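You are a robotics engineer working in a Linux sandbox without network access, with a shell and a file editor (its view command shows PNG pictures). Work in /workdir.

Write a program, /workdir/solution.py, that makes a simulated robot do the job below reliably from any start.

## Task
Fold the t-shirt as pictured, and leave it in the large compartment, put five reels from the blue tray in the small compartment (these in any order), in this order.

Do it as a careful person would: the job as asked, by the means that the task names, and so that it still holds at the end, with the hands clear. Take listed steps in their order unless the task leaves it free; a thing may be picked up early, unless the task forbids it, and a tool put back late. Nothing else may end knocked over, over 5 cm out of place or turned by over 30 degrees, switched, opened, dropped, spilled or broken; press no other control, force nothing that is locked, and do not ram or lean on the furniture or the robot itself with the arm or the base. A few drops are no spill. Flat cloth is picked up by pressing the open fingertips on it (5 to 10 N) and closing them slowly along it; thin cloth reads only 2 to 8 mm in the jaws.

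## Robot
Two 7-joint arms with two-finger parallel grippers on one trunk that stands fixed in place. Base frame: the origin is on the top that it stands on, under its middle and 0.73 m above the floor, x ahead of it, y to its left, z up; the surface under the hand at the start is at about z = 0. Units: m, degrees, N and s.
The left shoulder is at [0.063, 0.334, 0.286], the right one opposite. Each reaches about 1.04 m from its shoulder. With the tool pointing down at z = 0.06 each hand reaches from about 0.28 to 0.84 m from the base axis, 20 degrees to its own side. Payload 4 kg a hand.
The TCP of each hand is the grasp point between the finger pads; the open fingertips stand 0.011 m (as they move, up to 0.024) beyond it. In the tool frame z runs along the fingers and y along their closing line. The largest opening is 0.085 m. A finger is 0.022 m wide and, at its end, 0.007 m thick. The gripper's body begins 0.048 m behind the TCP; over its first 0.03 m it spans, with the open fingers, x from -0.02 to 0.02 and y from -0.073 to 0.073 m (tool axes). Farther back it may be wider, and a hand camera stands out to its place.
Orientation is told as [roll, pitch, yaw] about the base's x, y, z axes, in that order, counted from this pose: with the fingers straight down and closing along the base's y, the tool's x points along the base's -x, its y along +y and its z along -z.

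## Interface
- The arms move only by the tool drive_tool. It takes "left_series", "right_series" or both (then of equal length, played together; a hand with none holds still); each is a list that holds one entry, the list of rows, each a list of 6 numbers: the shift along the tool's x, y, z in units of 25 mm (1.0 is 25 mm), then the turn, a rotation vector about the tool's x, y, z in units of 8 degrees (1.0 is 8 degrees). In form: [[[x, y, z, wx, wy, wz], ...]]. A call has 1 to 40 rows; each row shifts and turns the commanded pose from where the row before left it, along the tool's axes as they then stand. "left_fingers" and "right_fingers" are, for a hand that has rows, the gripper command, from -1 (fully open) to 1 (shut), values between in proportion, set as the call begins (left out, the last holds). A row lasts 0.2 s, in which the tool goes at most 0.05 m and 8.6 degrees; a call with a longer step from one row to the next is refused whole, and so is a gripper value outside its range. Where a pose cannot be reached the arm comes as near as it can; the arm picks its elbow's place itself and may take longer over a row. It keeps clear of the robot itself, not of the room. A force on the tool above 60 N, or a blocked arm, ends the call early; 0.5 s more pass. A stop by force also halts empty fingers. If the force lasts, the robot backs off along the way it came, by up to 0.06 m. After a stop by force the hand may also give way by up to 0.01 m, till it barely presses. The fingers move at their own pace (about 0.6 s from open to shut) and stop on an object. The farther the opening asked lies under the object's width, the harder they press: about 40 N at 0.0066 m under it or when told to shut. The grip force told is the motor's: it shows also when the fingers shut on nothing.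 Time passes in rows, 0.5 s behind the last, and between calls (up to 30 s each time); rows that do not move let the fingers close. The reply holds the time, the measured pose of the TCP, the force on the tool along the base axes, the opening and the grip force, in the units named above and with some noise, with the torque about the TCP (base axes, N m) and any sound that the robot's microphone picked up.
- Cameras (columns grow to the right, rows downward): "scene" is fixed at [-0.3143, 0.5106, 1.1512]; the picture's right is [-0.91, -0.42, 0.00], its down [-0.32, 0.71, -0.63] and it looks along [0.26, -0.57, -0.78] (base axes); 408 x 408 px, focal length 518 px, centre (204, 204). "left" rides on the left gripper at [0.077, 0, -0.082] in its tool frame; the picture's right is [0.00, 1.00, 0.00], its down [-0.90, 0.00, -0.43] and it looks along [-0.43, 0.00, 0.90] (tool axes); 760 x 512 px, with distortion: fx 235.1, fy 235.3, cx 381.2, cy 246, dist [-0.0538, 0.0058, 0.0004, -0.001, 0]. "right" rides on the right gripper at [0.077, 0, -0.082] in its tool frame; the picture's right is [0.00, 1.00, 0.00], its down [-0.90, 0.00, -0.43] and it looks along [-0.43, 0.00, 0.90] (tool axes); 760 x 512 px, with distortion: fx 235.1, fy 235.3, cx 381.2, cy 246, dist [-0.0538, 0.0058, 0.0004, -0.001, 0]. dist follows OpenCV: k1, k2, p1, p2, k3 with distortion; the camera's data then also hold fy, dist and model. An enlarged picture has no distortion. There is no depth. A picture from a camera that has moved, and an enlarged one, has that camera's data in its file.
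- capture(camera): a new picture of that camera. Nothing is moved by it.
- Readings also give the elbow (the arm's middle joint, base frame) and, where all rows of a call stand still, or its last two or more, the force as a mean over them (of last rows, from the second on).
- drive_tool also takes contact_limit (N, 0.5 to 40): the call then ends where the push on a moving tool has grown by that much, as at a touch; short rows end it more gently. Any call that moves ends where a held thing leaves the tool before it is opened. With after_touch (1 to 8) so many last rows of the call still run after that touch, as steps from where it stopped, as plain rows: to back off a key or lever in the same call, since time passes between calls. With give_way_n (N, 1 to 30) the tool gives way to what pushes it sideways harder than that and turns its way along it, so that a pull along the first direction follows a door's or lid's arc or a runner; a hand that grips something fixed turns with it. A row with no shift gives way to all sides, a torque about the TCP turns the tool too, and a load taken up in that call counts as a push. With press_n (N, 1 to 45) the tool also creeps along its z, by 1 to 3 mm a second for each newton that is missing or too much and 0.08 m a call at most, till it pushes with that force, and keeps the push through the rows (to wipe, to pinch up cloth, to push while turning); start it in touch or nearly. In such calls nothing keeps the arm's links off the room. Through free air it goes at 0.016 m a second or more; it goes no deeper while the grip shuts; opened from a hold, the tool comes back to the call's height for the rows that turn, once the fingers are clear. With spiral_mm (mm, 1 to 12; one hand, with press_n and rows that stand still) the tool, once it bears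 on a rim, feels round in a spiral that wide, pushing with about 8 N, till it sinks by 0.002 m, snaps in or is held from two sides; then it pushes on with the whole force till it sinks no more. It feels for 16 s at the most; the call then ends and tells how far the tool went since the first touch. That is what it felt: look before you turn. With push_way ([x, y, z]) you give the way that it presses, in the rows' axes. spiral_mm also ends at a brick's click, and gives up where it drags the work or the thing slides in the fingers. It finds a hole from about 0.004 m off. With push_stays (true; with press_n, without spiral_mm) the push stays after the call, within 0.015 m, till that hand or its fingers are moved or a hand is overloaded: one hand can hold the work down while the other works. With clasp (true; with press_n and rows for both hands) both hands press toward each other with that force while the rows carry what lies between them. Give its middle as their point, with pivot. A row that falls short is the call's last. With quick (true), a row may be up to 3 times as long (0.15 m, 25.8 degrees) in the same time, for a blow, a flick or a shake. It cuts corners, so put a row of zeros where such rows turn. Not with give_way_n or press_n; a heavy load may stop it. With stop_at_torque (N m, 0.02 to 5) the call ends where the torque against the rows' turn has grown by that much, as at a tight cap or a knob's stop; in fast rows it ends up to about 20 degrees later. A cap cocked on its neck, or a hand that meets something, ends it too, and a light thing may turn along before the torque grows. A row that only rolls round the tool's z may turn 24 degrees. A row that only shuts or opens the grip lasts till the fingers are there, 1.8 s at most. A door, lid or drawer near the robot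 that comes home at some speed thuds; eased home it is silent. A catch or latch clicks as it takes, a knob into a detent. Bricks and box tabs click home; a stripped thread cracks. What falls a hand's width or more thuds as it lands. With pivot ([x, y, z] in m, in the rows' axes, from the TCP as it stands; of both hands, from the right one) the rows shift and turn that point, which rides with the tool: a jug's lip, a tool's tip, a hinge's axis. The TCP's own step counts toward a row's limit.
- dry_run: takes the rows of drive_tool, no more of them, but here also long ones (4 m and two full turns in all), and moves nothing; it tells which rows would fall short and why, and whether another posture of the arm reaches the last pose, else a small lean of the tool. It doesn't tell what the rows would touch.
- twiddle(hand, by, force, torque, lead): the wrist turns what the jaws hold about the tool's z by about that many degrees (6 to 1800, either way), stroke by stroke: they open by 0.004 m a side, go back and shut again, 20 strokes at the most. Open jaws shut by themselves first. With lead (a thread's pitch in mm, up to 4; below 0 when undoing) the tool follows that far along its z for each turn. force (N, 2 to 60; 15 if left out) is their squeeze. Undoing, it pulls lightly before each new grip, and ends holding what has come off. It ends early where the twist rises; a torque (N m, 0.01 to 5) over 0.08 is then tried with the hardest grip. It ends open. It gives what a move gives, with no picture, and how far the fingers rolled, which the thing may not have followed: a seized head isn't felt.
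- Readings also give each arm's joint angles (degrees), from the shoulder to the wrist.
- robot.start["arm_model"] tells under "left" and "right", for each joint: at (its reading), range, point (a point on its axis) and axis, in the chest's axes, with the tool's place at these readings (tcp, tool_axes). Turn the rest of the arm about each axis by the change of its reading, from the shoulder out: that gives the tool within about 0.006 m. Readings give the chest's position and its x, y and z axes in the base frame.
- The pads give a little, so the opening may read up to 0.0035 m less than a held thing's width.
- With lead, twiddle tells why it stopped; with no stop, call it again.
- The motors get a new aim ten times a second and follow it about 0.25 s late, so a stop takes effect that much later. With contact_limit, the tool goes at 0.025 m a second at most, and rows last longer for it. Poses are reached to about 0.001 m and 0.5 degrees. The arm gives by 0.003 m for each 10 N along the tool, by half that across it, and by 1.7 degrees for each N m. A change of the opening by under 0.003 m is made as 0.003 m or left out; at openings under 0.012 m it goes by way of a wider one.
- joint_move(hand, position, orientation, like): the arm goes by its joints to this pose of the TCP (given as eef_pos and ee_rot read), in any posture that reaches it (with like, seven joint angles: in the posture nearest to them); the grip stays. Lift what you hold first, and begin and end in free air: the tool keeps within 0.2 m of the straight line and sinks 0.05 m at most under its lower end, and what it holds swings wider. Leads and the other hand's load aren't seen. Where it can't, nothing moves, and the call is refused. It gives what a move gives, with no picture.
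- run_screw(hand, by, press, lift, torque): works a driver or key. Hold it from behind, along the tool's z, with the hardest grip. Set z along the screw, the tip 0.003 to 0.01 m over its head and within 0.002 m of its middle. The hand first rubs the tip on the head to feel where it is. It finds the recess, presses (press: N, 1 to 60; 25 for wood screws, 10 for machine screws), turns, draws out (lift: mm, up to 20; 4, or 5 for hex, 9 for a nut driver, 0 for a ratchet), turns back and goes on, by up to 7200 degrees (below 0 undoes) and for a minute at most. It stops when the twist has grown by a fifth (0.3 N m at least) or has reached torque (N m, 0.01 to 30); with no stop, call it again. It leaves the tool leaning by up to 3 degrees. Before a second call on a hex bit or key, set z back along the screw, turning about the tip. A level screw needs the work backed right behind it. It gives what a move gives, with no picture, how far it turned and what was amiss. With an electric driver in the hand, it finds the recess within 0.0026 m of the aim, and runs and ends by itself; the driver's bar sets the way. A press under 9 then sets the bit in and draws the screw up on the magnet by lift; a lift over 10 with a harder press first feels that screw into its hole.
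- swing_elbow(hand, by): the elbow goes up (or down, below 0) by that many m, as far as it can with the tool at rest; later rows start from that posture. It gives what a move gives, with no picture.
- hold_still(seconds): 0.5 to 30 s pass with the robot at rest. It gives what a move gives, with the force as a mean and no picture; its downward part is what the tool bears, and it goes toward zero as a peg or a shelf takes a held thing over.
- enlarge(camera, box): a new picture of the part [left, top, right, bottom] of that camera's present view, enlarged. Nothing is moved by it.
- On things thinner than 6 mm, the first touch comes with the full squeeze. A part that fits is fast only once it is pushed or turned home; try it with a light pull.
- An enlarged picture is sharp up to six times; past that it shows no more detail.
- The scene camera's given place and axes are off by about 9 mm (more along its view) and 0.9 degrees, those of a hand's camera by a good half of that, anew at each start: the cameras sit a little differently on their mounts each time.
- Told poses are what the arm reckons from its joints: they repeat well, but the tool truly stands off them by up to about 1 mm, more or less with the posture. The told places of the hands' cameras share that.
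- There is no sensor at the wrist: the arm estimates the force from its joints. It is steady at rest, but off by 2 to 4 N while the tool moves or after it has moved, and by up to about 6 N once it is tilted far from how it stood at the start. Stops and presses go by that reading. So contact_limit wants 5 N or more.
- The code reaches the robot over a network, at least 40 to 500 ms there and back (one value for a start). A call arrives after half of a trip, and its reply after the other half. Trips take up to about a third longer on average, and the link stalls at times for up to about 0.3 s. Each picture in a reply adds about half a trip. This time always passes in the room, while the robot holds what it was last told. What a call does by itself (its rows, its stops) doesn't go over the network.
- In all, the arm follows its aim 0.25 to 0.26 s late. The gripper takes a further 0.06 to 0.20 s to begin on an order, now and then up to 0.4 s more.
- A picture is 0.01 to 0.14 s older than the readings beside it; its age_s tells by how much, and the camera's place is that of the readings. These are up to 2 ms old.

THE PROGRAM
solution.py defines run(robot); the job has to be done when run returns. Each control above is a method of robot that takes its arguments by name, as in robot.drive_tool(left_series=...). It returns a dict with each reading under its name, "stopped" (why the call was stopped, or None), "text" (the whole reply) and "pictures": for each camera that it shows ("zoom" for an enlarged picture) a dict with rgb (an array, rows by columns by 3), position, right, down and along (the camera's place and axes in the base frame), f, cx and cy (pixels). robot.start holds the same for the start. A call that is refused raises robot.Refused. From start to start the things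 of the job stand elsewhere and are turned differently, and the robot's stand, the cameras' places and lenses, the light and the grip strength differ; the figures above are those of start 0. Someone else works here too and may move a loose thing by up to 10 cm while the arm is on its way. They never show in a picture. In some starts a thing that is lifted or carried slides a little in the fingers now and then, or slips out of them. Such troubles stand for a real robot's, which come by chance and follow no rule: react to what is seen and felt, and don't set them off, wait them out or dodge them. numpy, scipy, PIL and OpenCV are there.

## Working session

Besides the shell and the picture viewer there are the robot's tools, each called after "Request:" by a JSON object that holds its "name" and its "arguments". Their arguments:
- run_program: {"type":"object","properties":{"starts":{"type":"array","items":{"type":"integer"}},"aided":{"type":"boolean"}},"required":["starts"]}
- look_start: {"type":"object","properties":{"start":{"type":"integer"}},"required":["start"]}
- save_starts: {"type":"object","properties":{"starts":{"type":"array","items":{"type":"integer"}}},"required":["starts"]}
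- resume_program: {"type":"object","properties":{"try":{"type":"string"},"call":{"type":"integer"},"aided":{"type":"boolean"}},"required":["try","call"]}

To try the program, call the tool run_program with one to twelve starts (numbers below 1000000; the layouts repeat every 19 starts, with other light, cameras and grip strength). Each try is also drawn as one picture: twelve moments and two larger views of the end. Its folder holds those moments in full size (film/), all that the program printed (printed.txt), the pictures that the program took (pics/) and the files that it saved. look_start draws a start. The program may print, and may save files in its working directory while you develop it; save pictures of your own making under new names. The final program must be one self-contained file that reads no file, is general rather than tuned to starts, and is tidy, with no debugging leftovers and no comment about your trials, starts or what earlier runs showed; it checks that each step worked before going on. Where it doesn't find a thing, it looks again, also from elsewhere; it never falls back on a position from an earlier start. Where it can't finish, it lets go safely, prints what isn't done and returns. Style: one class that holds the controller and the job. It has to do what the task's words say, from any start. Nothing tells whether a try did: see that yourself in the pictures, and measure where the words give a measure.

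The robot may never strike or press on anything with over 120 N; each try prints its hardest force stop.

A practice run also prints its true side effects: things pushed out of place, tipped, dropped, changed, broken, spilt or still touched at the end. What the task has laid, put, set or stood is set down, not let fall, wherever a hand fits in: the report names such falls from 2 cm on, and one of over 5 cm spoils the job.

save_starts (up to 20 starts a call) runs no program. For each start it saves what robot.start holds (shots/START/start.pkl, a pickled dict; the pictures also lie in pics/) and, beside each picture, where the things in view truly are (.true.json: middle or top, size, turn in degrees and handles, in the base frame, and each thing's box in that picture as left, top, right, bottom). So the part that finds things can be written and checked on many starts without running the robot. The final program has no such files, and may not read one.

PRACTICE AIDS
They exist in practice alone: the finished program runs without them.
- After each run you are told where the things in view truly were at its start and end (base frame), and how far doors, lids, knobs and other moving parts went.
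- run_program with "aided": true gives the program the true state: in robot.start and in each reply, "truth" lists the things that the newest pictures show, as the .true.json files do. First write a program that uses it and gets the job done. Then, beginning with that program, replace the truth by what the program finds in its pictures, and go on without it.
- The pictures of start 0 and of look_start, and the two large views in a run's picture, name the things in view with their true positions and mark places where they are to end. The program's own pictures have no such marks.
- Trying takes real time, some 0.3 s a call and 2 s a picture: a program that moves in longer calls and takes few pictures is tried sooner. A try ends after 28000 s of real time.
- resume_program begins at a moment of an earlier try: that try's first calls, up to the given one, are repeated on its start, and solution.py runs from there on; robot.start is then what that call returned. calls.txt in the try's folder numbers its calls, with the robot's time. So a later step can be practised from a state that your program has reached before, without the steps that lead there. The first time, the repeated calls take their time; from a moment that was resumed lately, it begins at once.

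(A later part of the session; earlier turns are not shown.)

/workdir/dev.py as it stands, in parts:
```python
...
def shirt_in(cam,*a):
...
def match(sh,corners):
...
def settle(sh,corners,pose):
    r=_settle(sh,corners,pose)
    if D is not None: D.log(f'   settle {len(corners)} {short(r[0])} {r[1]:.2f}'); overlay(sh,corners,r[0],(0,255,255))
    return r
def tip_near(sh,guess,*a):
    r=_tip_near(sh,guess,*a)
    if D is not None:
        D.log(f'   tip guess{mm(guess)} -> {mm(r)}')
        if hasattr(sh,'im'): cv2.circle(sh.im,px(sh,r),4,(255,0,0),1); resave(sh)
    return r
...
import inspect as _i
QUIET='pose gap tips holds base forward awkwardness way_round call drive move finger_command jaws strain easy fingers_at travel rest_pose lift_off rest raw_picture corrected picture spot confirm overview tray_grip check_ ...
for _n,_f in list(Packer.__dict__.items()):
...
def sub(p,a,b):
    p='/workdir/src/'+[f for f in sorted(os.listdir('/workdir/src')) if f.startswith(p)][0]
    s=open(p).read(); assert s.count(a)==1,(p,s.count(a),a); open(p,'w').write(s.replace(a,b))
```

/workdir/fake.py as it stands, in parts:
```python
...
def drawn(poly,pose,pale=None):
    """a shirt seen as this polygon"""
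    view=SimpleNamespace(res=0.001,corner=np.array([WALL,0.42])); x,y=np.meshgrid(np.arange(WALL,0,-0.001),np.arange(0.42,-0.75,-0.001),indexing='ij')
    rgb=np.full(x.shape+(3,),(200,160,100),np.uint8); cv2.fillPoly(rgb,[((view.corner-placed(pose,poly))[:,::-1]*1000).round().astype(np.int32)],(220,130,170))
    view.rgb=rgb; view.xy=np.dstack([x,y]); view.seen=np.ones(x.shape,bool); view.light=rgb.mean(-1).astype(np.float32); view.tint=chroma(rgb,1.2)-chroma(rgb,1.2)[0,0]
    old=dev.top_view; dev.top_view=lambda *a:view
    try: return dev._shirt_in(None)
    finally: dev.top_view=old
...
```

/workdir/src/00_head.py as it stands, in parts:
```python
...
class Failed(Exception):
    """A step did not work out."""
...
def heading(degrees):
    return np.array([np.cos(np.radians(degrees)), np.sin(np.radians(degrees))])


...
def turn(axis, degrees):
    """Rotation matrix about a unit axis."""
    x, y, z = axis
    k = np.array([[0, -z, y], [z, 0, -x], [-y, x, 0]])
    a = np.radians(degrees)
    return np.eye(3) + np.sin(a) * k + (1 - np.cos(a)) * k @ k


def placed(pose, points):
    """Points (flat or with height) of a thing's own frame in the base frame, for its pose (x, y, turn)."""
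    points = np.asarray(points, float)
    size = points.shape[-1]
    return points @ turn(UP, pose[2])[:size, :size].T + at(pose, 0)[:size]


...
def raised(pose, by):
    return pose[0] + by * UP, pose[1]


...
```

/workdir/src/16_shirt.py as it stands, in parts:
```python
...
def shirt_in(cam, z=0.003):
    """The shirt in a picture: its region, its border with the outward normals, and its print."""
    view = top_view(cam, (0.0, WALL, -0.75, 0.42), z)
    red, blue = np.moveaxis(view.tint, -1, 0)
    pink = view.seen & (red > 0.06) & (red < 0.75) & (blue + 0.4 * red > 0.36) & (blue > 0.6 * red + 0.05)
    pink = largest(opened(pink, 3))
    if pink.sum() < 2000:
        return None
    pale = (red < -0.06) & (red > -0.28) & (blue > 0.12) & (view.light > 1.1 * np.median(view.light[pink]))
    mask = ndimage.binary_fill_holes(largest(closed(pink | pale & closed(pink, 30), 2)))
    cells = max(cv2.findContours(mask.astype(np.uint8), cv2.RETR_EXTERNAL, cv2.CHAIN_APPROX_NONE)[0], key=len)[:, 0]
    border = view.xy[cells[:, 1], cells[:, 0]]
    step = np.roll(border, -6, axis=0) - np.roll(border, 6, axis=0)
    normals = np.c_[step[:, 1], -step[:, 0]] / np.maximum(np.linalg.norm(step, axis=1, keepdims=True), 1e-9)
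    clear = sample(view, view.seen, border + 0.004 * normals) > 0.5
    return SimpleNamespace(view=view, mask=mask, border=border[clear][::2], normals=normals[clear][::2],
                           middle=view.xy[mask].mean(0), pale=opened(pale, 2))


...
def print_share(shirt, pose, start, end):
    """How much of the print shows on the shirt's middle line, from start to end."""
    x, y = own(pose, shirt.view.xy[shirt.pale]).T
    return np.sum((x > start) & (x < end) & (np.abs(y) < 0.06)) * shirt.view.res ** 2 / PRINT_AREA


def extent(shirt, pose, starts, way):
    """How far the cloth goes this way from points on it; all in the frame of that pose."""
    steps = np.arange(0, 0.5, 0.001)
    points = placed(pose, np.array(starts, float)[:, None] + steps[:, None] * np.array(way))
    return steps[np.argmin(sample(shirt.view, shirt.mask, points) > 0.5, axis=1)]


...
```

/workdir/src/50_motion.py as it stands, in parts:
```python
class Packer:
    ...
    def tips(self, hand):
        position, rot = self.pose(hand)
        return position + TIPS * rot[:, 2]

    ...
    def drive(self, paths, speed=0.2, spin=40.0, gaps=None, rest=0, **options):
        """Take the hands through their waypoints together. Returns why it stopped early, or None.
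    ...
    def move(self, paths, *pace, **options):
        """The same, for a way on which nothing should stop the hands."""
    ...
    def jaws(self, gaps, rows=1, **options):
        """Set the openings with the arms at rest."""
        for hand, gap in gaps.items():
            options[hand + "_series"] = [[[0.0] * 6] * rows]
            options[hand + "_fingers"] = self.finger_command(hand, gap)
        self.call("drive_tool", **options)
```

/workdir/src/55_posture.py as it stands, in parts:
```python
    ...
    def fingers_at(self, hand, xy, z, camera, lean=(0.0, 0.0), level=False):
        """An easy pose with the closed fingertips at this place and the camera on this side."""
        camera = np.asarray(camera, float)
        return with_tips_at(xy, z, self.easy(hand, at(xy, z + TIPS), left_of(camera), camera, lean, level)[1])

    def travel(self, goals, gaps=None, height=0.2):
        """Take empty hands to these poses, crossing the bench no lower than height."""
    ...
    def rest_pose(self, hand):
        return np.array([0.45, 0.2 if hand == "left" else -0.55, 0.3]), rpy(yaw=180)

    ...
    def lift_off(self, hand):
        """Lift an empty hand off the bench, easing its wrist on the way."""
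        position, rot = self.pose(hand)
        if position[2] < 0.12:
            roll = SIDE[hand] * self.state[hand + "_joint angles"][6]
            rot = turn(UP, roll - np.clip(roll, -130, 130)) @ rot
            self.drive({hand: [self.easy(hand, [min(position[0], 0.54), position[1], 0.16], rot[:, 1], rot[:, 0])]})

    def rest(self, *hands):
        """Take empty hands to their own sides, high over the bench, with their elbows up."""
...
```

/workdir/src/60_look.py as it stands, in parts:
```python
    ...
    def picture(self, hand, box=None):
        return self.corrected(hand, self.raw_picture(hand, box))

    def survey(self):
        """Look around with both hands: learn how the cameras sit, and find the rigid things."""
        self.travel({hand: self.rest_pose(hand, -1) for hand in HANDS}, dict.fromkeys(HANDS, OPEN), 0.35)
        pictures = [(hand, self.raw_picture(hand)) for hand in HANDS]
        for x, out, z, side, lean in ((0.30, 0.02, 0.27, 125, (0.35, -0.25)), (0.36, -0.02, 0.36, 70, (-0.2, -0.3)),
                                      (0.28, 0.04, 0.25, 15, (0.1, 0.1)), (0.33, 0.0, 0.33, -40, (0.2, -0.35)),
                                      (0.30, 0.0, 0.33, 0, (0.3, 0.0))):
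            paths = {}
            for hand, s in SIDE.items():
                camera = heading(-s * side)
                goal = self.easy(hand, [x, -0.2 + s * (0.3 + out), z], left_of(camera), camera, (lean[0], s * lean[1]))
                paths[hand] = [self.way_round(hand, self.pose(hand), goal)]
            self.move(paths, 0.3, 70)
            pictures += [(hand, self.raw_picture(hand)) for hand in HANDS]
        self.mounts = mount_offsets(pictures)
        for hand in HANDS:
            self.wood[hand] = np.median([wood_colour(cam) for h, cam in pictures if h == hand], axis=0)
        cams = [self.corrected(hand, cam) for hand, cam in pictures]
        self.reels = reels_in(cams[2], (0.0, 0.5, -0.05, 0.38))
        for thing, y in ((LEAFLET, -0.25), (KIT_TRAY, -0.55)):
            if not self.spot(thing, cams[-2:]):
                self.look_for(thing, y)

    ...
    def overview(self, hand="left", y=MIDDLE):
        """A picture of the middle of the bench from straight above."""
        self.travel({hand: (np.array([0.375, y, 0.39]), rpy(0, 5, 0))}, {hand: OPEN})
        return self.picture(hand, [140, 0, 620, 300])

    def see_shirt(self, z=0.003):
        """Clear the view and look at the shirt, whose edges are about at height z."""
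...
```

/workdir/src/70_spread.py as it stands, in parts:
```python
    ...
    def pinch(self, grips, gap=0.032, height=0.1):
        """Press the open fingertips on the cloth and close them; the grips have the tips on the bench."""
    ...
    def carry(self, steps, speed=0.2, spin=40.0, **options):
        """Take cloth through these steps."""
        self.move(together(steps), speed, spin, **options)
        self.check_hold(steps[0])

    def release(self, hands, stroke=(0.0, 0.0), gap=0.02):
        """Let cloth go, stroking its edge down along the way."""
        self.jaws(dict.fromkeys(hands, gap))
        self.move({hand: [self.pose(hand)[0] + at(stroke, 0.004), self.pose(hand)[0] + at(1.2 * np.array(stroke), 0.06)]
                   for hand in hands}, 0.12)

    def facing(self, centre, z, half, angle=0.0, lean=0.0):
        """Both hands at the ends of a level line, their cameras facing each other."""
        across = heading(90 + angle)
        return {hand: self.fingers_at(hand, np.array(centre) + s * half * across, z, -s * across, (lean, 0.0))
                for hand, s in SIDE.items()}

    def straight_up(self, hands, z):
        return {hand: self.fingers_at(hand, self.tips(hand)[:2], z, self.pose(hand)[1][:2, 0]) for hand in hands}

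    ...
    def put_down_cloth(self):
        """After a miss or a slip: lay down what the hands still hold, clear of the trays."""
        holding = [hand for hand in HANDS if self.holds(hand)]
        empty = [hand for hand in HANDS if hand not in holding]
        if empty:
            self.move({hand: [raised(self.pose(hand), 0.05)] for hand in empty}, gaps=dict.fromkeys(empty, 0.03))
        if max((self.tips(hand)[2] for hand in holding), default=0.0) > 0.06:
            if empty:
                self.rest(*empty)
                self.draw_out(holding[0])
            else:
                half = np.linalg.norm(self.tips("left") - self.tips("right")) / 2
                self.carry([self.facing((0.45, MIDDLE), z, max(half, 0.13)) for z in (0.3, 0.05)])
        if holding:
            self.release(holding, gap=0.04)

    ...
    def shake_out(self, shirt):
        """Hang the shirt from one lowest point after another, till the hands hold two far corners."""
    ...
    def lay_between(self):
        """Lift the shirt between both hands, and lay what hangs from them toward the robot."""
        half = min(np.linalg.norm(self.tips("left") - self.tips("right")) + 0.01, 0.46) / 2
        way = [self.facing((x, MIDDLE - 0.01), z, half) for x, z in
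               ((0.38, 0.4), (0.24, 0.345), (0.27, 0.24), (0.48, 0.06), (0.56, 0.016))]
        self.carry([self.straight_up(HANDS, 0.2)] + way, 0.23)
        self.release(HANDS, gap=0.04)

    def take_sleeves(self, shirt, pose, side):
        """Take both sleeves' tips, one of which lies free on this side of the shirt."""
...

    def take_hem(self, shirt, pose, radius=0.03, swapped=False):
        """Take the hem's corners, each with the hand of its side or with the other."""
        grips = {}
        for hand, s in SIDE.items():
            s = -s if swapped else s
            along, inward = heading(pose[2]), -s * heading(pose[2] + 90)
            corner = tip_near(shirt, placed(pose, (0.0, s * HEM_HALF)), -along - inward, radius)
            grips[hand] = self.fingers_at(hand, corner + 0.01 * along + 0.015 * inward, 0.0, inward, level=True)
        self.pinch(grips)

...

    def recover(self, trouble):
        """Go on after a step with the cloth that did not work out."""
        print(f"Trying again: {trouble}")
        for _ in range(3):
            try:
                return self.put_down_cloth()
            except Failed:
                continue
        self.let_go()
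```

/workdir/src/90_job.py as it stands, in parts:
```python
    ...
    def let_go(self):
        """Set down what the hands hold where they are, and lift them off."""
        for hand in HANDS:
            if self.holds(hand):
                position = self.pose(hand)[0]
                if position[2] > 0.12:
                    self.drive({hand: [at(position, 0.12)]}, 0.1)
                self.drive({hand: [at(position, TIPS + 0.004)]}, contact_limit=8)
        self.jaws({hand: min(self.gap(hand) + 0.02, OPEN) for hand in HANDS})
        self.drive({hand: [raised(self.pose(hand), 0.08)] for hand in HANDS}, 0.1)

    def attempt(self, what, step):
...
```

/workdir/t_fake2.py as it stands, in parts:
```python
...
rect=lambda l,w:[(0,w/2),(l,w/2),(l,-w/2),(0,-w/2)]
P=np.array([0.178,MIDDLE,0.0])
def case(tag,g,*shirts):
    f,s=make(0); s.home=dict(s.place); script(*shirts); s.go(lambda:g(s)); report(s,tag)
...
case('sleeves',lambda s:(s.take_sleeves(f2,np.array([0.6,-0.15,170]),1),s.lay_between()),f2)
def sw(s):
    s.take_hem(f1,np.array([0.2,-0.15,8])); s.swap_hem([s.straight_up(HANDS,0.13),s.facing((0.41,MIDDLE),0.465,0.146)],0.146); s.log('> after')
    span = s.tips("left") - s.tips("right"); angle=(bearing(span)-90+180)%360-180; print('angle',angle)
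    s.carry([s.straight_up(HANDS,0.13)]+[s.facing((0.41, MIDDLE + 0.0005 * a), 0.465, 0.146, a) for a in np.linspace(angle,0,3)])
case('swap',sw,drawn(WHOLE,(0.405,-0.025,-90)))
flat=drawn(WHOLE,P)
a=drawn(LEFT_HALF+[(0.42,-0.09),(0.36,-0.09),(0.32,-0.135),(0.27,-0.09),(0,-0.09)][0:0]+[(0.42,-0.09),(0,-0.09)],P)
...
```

```bash
cd /workdir && python3 - <<'E'
from dev import sub
sub('16','''    pale = (red < -0.06) & (red > -0.28) & (blue > 0.12) & (view.light > 1.1 * np.median(view.light[pink]))
''','''    light, weight = (cv2.blur(pink * image, (81, 81)) for image in (view.light, np.float32(1)))
    pale = (red < -0.04) & (red > -0.28) & (blue > 0.1) & (view.light * weight > 1.15 * light + 0.1)
''')
sub('60','''        self.travel({hand: self.rest_pose(hand, -1) for hand in HANDS}, dict.fromkeys(HANDS, OPEN), 0.35)
''','''        self.travel({hand: (np.array([0.33, -0.175 + s * 0.345, 0.33]), DOWN) for hand, s in SIDE.items()},
                    dict.fromkeys(HANDS, OPEN), 0.35)
''')
s=open('src/70_spread.py').read()
a=s.index('    def facing('); b=s.index('    def straight_up')
s=s[:a]+'''    def facing(self, centre, z, half, angle=0.0, lean=0.0, inward=90):
        """Both hands at the ends of a level line, their cameras turned inward by so many degrees."""
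        across = heading(90 + angle)
        return {hand: self.fingers_at(hand, np.array(centre) + s * half * across, z, heading(angle - s * inward),
                                      (lean, 0.0)) for hand, s in SIDE.items()}

'''+s[b:]
a=s.index('        if empty:\n            self.move({hand: [raised'); b=s.index('        if max((self.tips')
s=s[:a]+'''        if empty:
            self.jaws({hand: max(self.gap(hand), 0.03) for hand in empty})
        for hand in empty:
            self.lift_off(hand)
'''+s[b:]
a=s.index('    def take_hem('); b=s.index('    def recover(')
s=s[:a]+'''    def take_hem(self, shirt, pose):
        """Take the hem's corners. Returns half the span between the hands."""
        grips = {}
        for hand, s in SIDE.items():
            inward = heading(pose[2] - s * 45)
            corner = tip_near(shirt, placed(pose, (0.0, s * HEM_HALF)), -inward, 0.035)
            grips[hand] = self.fingers_at(hand, corner + 0.019 * inward, 0.0, inward, level=True)
        self.rest()
        self.pinch(grips, 0.034)
        return min(np.linalg.norm(self.tips("left") - self.tips("right")), 0.294) / 2

    def by_hem(self, half, *places):
        """Steps with the hem stretched between the hands: x, z, and perhaps y and a turn."""
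        steps = []
        for x, z, *more in places:
            y, angle = more or (MIDDLE, 0.0)
            steps.append(self.facing((x, y), z, half, angle, np.interp(x, (0.45, 0.595), (0.0, 0.5)), 45))
        return steps

    def lay_by_hem(self, shirt, pose):
        """Hang the shirt from its hem, and lay it face down with the collar toward the wall.

        Its sleeves droop to the side that lay below, and would be tucked under. So the shirt is
        first laid half down the other way, which swings them over.
        """
        face_up = print_share(shirt, pose, 0.2, 0.35) > 0.7
        half = self.take_hem(shirt, pose)
        turns = np.linspace(pose[2], 0.0, 1 + int(abs(pose[2]) / 40))
        way = [self.straight_up(HANDS, 0.13)] + self.by_hem(half, *[(0.38, 0.465, MIDDLE, a * (len(turns) > 1)) for a in turns])
        if not face_up:
            self.carry(way + self.by_hem(half, *self.rock), 0.22)
            self.carry(self.by_hem(half, *self.lay), 0.22)
            seen = shirt_in(self.picture("left"))
            face_up = bool(seen) and np.sum(seen.pale & seen.mask) * seen.view.res ** 2 > 0.3 * PRINT_AREA
            way = self.by_hem(half, (0.42, 0.465))
        if face_up:
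            self.carry(way + self.by_hem(half, (0.405, 0.46, -0.19, 45), (0.405, 0.43, -0.22, 90),
                                         (0.405, 0.2, -0.22, 90), (0.405, 0.016, -0.04, 90)), 0.22)
        else:
            self.carry(self.by_hem(half, (0.26, 0.08), (0.188, 0.018)))
        self.release(HANDS, gap=0.04)

    rock = ((0.33, 0.44), (0.55, 0.22), (0.42, 0.36), (0.42, 0.465))
    lay = ((0.595, 0.45), (0.595, 0.4), (0.525, 0.33), (0.37, 0.18))

    @staticmethod
    def flatness(shirt, pose):
        """0 unless the shirt lies spread face down with room to fold it, 2 if its cuffs show too, else 1."""
        pose, share = settle(shirt, WHOLE, pose)
        pattern = np.array(WHOLE, np.float32)
        beyond = max(-cv2.pointPolygonTest(pattern, point, True) for point in own(pose, shirt.border).tolist())
        sleeves = min(extent(shirt, pose, [(0.31, 0.0)], (0, s))[0] for s in (1, -1))
        flat = (share > 0.7 and beyond < 0.02 and sleeves > 0.175 and print_share(shirt, pose, 0.2, 0.35) < 0.3
                and 0.145 < pose[0] < 0.19 and abs(pose[1] - MIDDLE) < 0.03 and abs(pose[2]) < 7)
        return flat * (1 + (sleeves > 0.22))

    def spread(self):
        """Work the shirt from whatever state it is in until it lies flat. Returns its pose."""
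        by_hem = by_sleeves = 0
        while self.state["time"] < PATIENCE:
            shirt = self.see_shirt()
            pose, share = match(shirt, HEM)
            corners = placed(pose, HEM[1:3])
            hem_free = (share > 0.85 and -110 < pose[2] < 45
                        and np.all((corners > (0.13, -0.4)) & (corners < (0.59, 0.1))))
            if hem_free and self.flatness(shirt, pose) > (by_hem < 4):
                return settle(shirt, WHOLE, pose)[0]
            fits = {side: match(shirt, corners) for side, corners in SHOULDERS.items()}
            side = max(fits, key=lambda s: fits[s][1])
            try:
                if hem_free and by_hem < 5:
                    by_hem += 1
                    self.lay_by_hem(shirt, pose)
                elif fits[side][1] > 0.6 and abs(fits[side][0][2]) > 90 and not by_sleeves:
                    by_sleeves += 1
                    self.take_sleeves(shirt, fits[side][0], side)
                    self.lay_between()
                else:
                    by_hem = by_sleeves = 0
                    self.shake_out(shirt)
            except Failed as trouble:
                self.recover(trouble)
        raise Failed("the shirt would not lie flat")

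'''+s[b:]
open('src/70_spread.py','w').write(s)
sub('90','''        self.drive({hand: [raised(self.pose(hand), 0.08)] for hand in HANDS}, 0.1)
''','''        for hand in HANDS:
            self.lift_off(hand)
''')
s=open('t_fake2.py').read()
a=s.index('def sw(s)'); b=s.index('flat=drawn')
s=s[:a]+'''for p in((0.26,-0.145,-3),(0.16,-0.15,3),(0.15,-0.16,-4),(0.405,-0.025,-90),(0.3,-0.2,30),(0.3,-0.1,-40)):
    f1=drawn(WHOLE,p); case(f'hem {p}',lambda s:(s.overview(),s.lay_by_hem(f1,np.array(p)),s.see_shirt()),f1)
f1=drawn(WHOLE,(0.26,-0.15,0)); old=dev.print_share; dev.print_share=lambda *a:1
case('swap',lambda s:(s.lay_by_hem(f1,np.array((0.26,-0.15,0))),s.see_shirt()),f1); dev.print_share=old
'''+s[b:]
s=s.replace("P=np.array([0.178,MIDDLE,0.0])","P=np.array([0.162,MIDDLE,0.0])")
open('t_fake2.py','w').write(s)
E
sed -i 's/ facing straight_up/ facing by_hem straight_up/' dev.py; time python3 t_fake2.py
```

```text
shake 52s
shake1 34s
hem 25s
sleeves
  19s
  > lay_between @5 11s  | #6 17s/0 r [560,-390,40] [0,0,-90] F[0,0,0] g3.0 q[-21,47,-23,93,24,44 |    !! ['SHORT right q4=142', 'SHORT right q2=-13']
hem (0.26, -0.145, -3) 36s
hem (0.16, -0.15, 3) 36s
hem (0.15, -0.16, -4)
  36s
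  >>> pinch @5 13s {left:([0.175,-0.014,0. | #9 24s/0 r [419,-296,489] [2,0,-135] F[0,0,0] g3.0 q[-12,8,-24,63,5,10 |    !! ['SHORT right q4=141']
hem (0.405, -0.025, -90)
  42s
  >>> pinch @5 13s {left:([0.550,-0.038,0. | #12 32s/1 r [197,-291,40] [-10,-21,-135] F[0,0,0] g3.0 q[27,33,14,140, |    !! ['SHORT right q4=142']
hem (0.3, -0.2, 30) 36s
hem (0.3, -0.1, -40)
  37s
  >>> pinch @5 13s {left:([0.404,0.003,0.0 | #9 24s/0 r [419,-295,489] [2,0,-135] F[0,0,0] g3.0 q[6,7,0,64,1,106,38 |    !! ['SHORT right q2=-12']
  >>> pinch @5 13s {left:([0.404,0.003,0.0 | #12 30s/0 r [197,-292,40] [-10,-21,-135] F[0,0,0] g3.0 q[16,33,0,140,1 |    !! ['SHORT right q4=141']
swap
  26s
  >>> pinch @2 7s {left:([0.274,-0.004,0.0 | #4 10s/0 r [277,-293,26] [0,-9,-135] F[0,0,0] g34.0 q[10,32,-6,141,27, |    !! ['SHORT right q4=141']
  >>> pinch @2 7s {left:([0.274,-0.004,0.0 | #5 11s/0 r [277,-293,26] [0,-9,-135] F[0,0,0] g3.0 q[10,32,-6,141,27,1 |    !! ['SHORT right q4=141']
sides
  60s
  >>> pinch @20 35s {right:([0.180,0.002,0 | #24 42s/1 r [180,-114,38] [0,0,-180] F[0,0,0] g3.0 q[52,28,-10,142,27, |    !! ['SHORT right q4=143']
  >>> pinch @28 46s {left:([0.476,-0.024,0 | #33 53s/1 r [180,-114,38] [0,0,-180] F[0,0,0] g20.0 q[52,28,-10,142,27 |    !! ['SHORT right q4=143']
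  >>> pinch @28 46s {left:([0.476,-0.024,0 | #34 54s/1 r [180,-136,98] [0,0,-180] F[0,0,0] g20.0 q[35,15,-27,141,17 |    !! ['SHORT right q4=145']
[]
['its print is not on top']
fold hem
  126s
  >> pinch @2 7s {left:([0.169,-0.075,0.02 | #3 11s/0 r [168,-209,53] [0,20,90] F[0,0,0] g34.0 q[30,39,-47,141,49,4 |    !! ['SHORT right q7=158', 'SHORT right q4=141']
  >> pinch @2 7s {left:([0.169,-0.075,0.02 | #4 12s/0 r [168,-209,26] [0,20,90] F[0,0,0] g34.0 q[34,43,-41,142,57,4 |    !! ['SHORT right q4=142']
  >> pinch @2 7s {left:([0.169,-0.075,0.02 | #5 13s/0 r [168,-209,26] [0,20,90] F[0,0,0] g3.0 q[34,43,-41,142,57,40 |    !! ['SHORT right q4=142']
  >> pinch @2 7s {left:([0.169,-0.075,0.02 | #6 16s/0 r [332,-209,213] [0,20,90] F[0,0,0] g3.0 q[-5,26,-61,111,34,7 |    !! ['SHORT right q7=199']
  >> pinch @2 7s {left:([0.169,-0.075,0.02 | #8 18s/0 r [551,-209,44] [-19,19,84] F[0,0,0] g3.0 q[5,51,-38,102,73,5 |    !! ['SHORT right q7=200']
  >> pinch @2 7s {left:([0.169,-0.075,0.02 | #9 19s/0 r [551,-209,44] [-19,19,84] F[0,0,0] g20.0 q[5,51,-38,102,73, |    !! ['SHORT right q7=180']
  >> pinch @2 7s {left:([0.169,-0.075,0.02 | #10 21s/0 r [571,-209,104] [-19,19,84] F[0,0,0] g20.0 q[2,47,-42,97,66 |    !! ['SHORT right q7=190']
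  >> measure_packet @10 21s [0.368,-0.150, | #11 25s/0 r [450,-550,300] [0,0,180] F[0,0,0] g20.0 q[-30,19,-1,83,0,7 |    !! ['SHORT right q7=192']
  >> measure_packet @24 44s [0.389,-0.150, | #33 62s/1 r [224,-441,269] [0,-11,90] F[0,0,0] g3.0 q[19,-15,52,122,2, |    !! ['SHORT left q7=-164', 'SHORT right q2=-15']
  >> measure_packet @24 44s [0.389,-0.150, | #34 65s/1 r [415,-441,44] [7,-11,89] F[0,0,0] g3.0 q[8,47,49,111,-47,5 |    !! ['SHORT left q7=-163', 'SHORT right q2=-12']
  >> measure_packet @48 84s [0.370,-0.155, | #50 89s/1 l [375,-150,390] [0,5,0] F[0,0,0] g85.0 q[45,49,-54,22,38,11 |    !! ['SHORT left q6=117']
  > clear_middle @51 89s  | #53 96s/1 l [375,-150,390] [0,5,0] F[0,0,0] g85.0 q[44,50,-57,22,40,11 |    !! ['SHORT left q6=117']
[ 0.16215454 -0.149997   -0.00176615]
spread 10s
real	0m13.622s
user	0m13.330s
sys	0m0.571s
```

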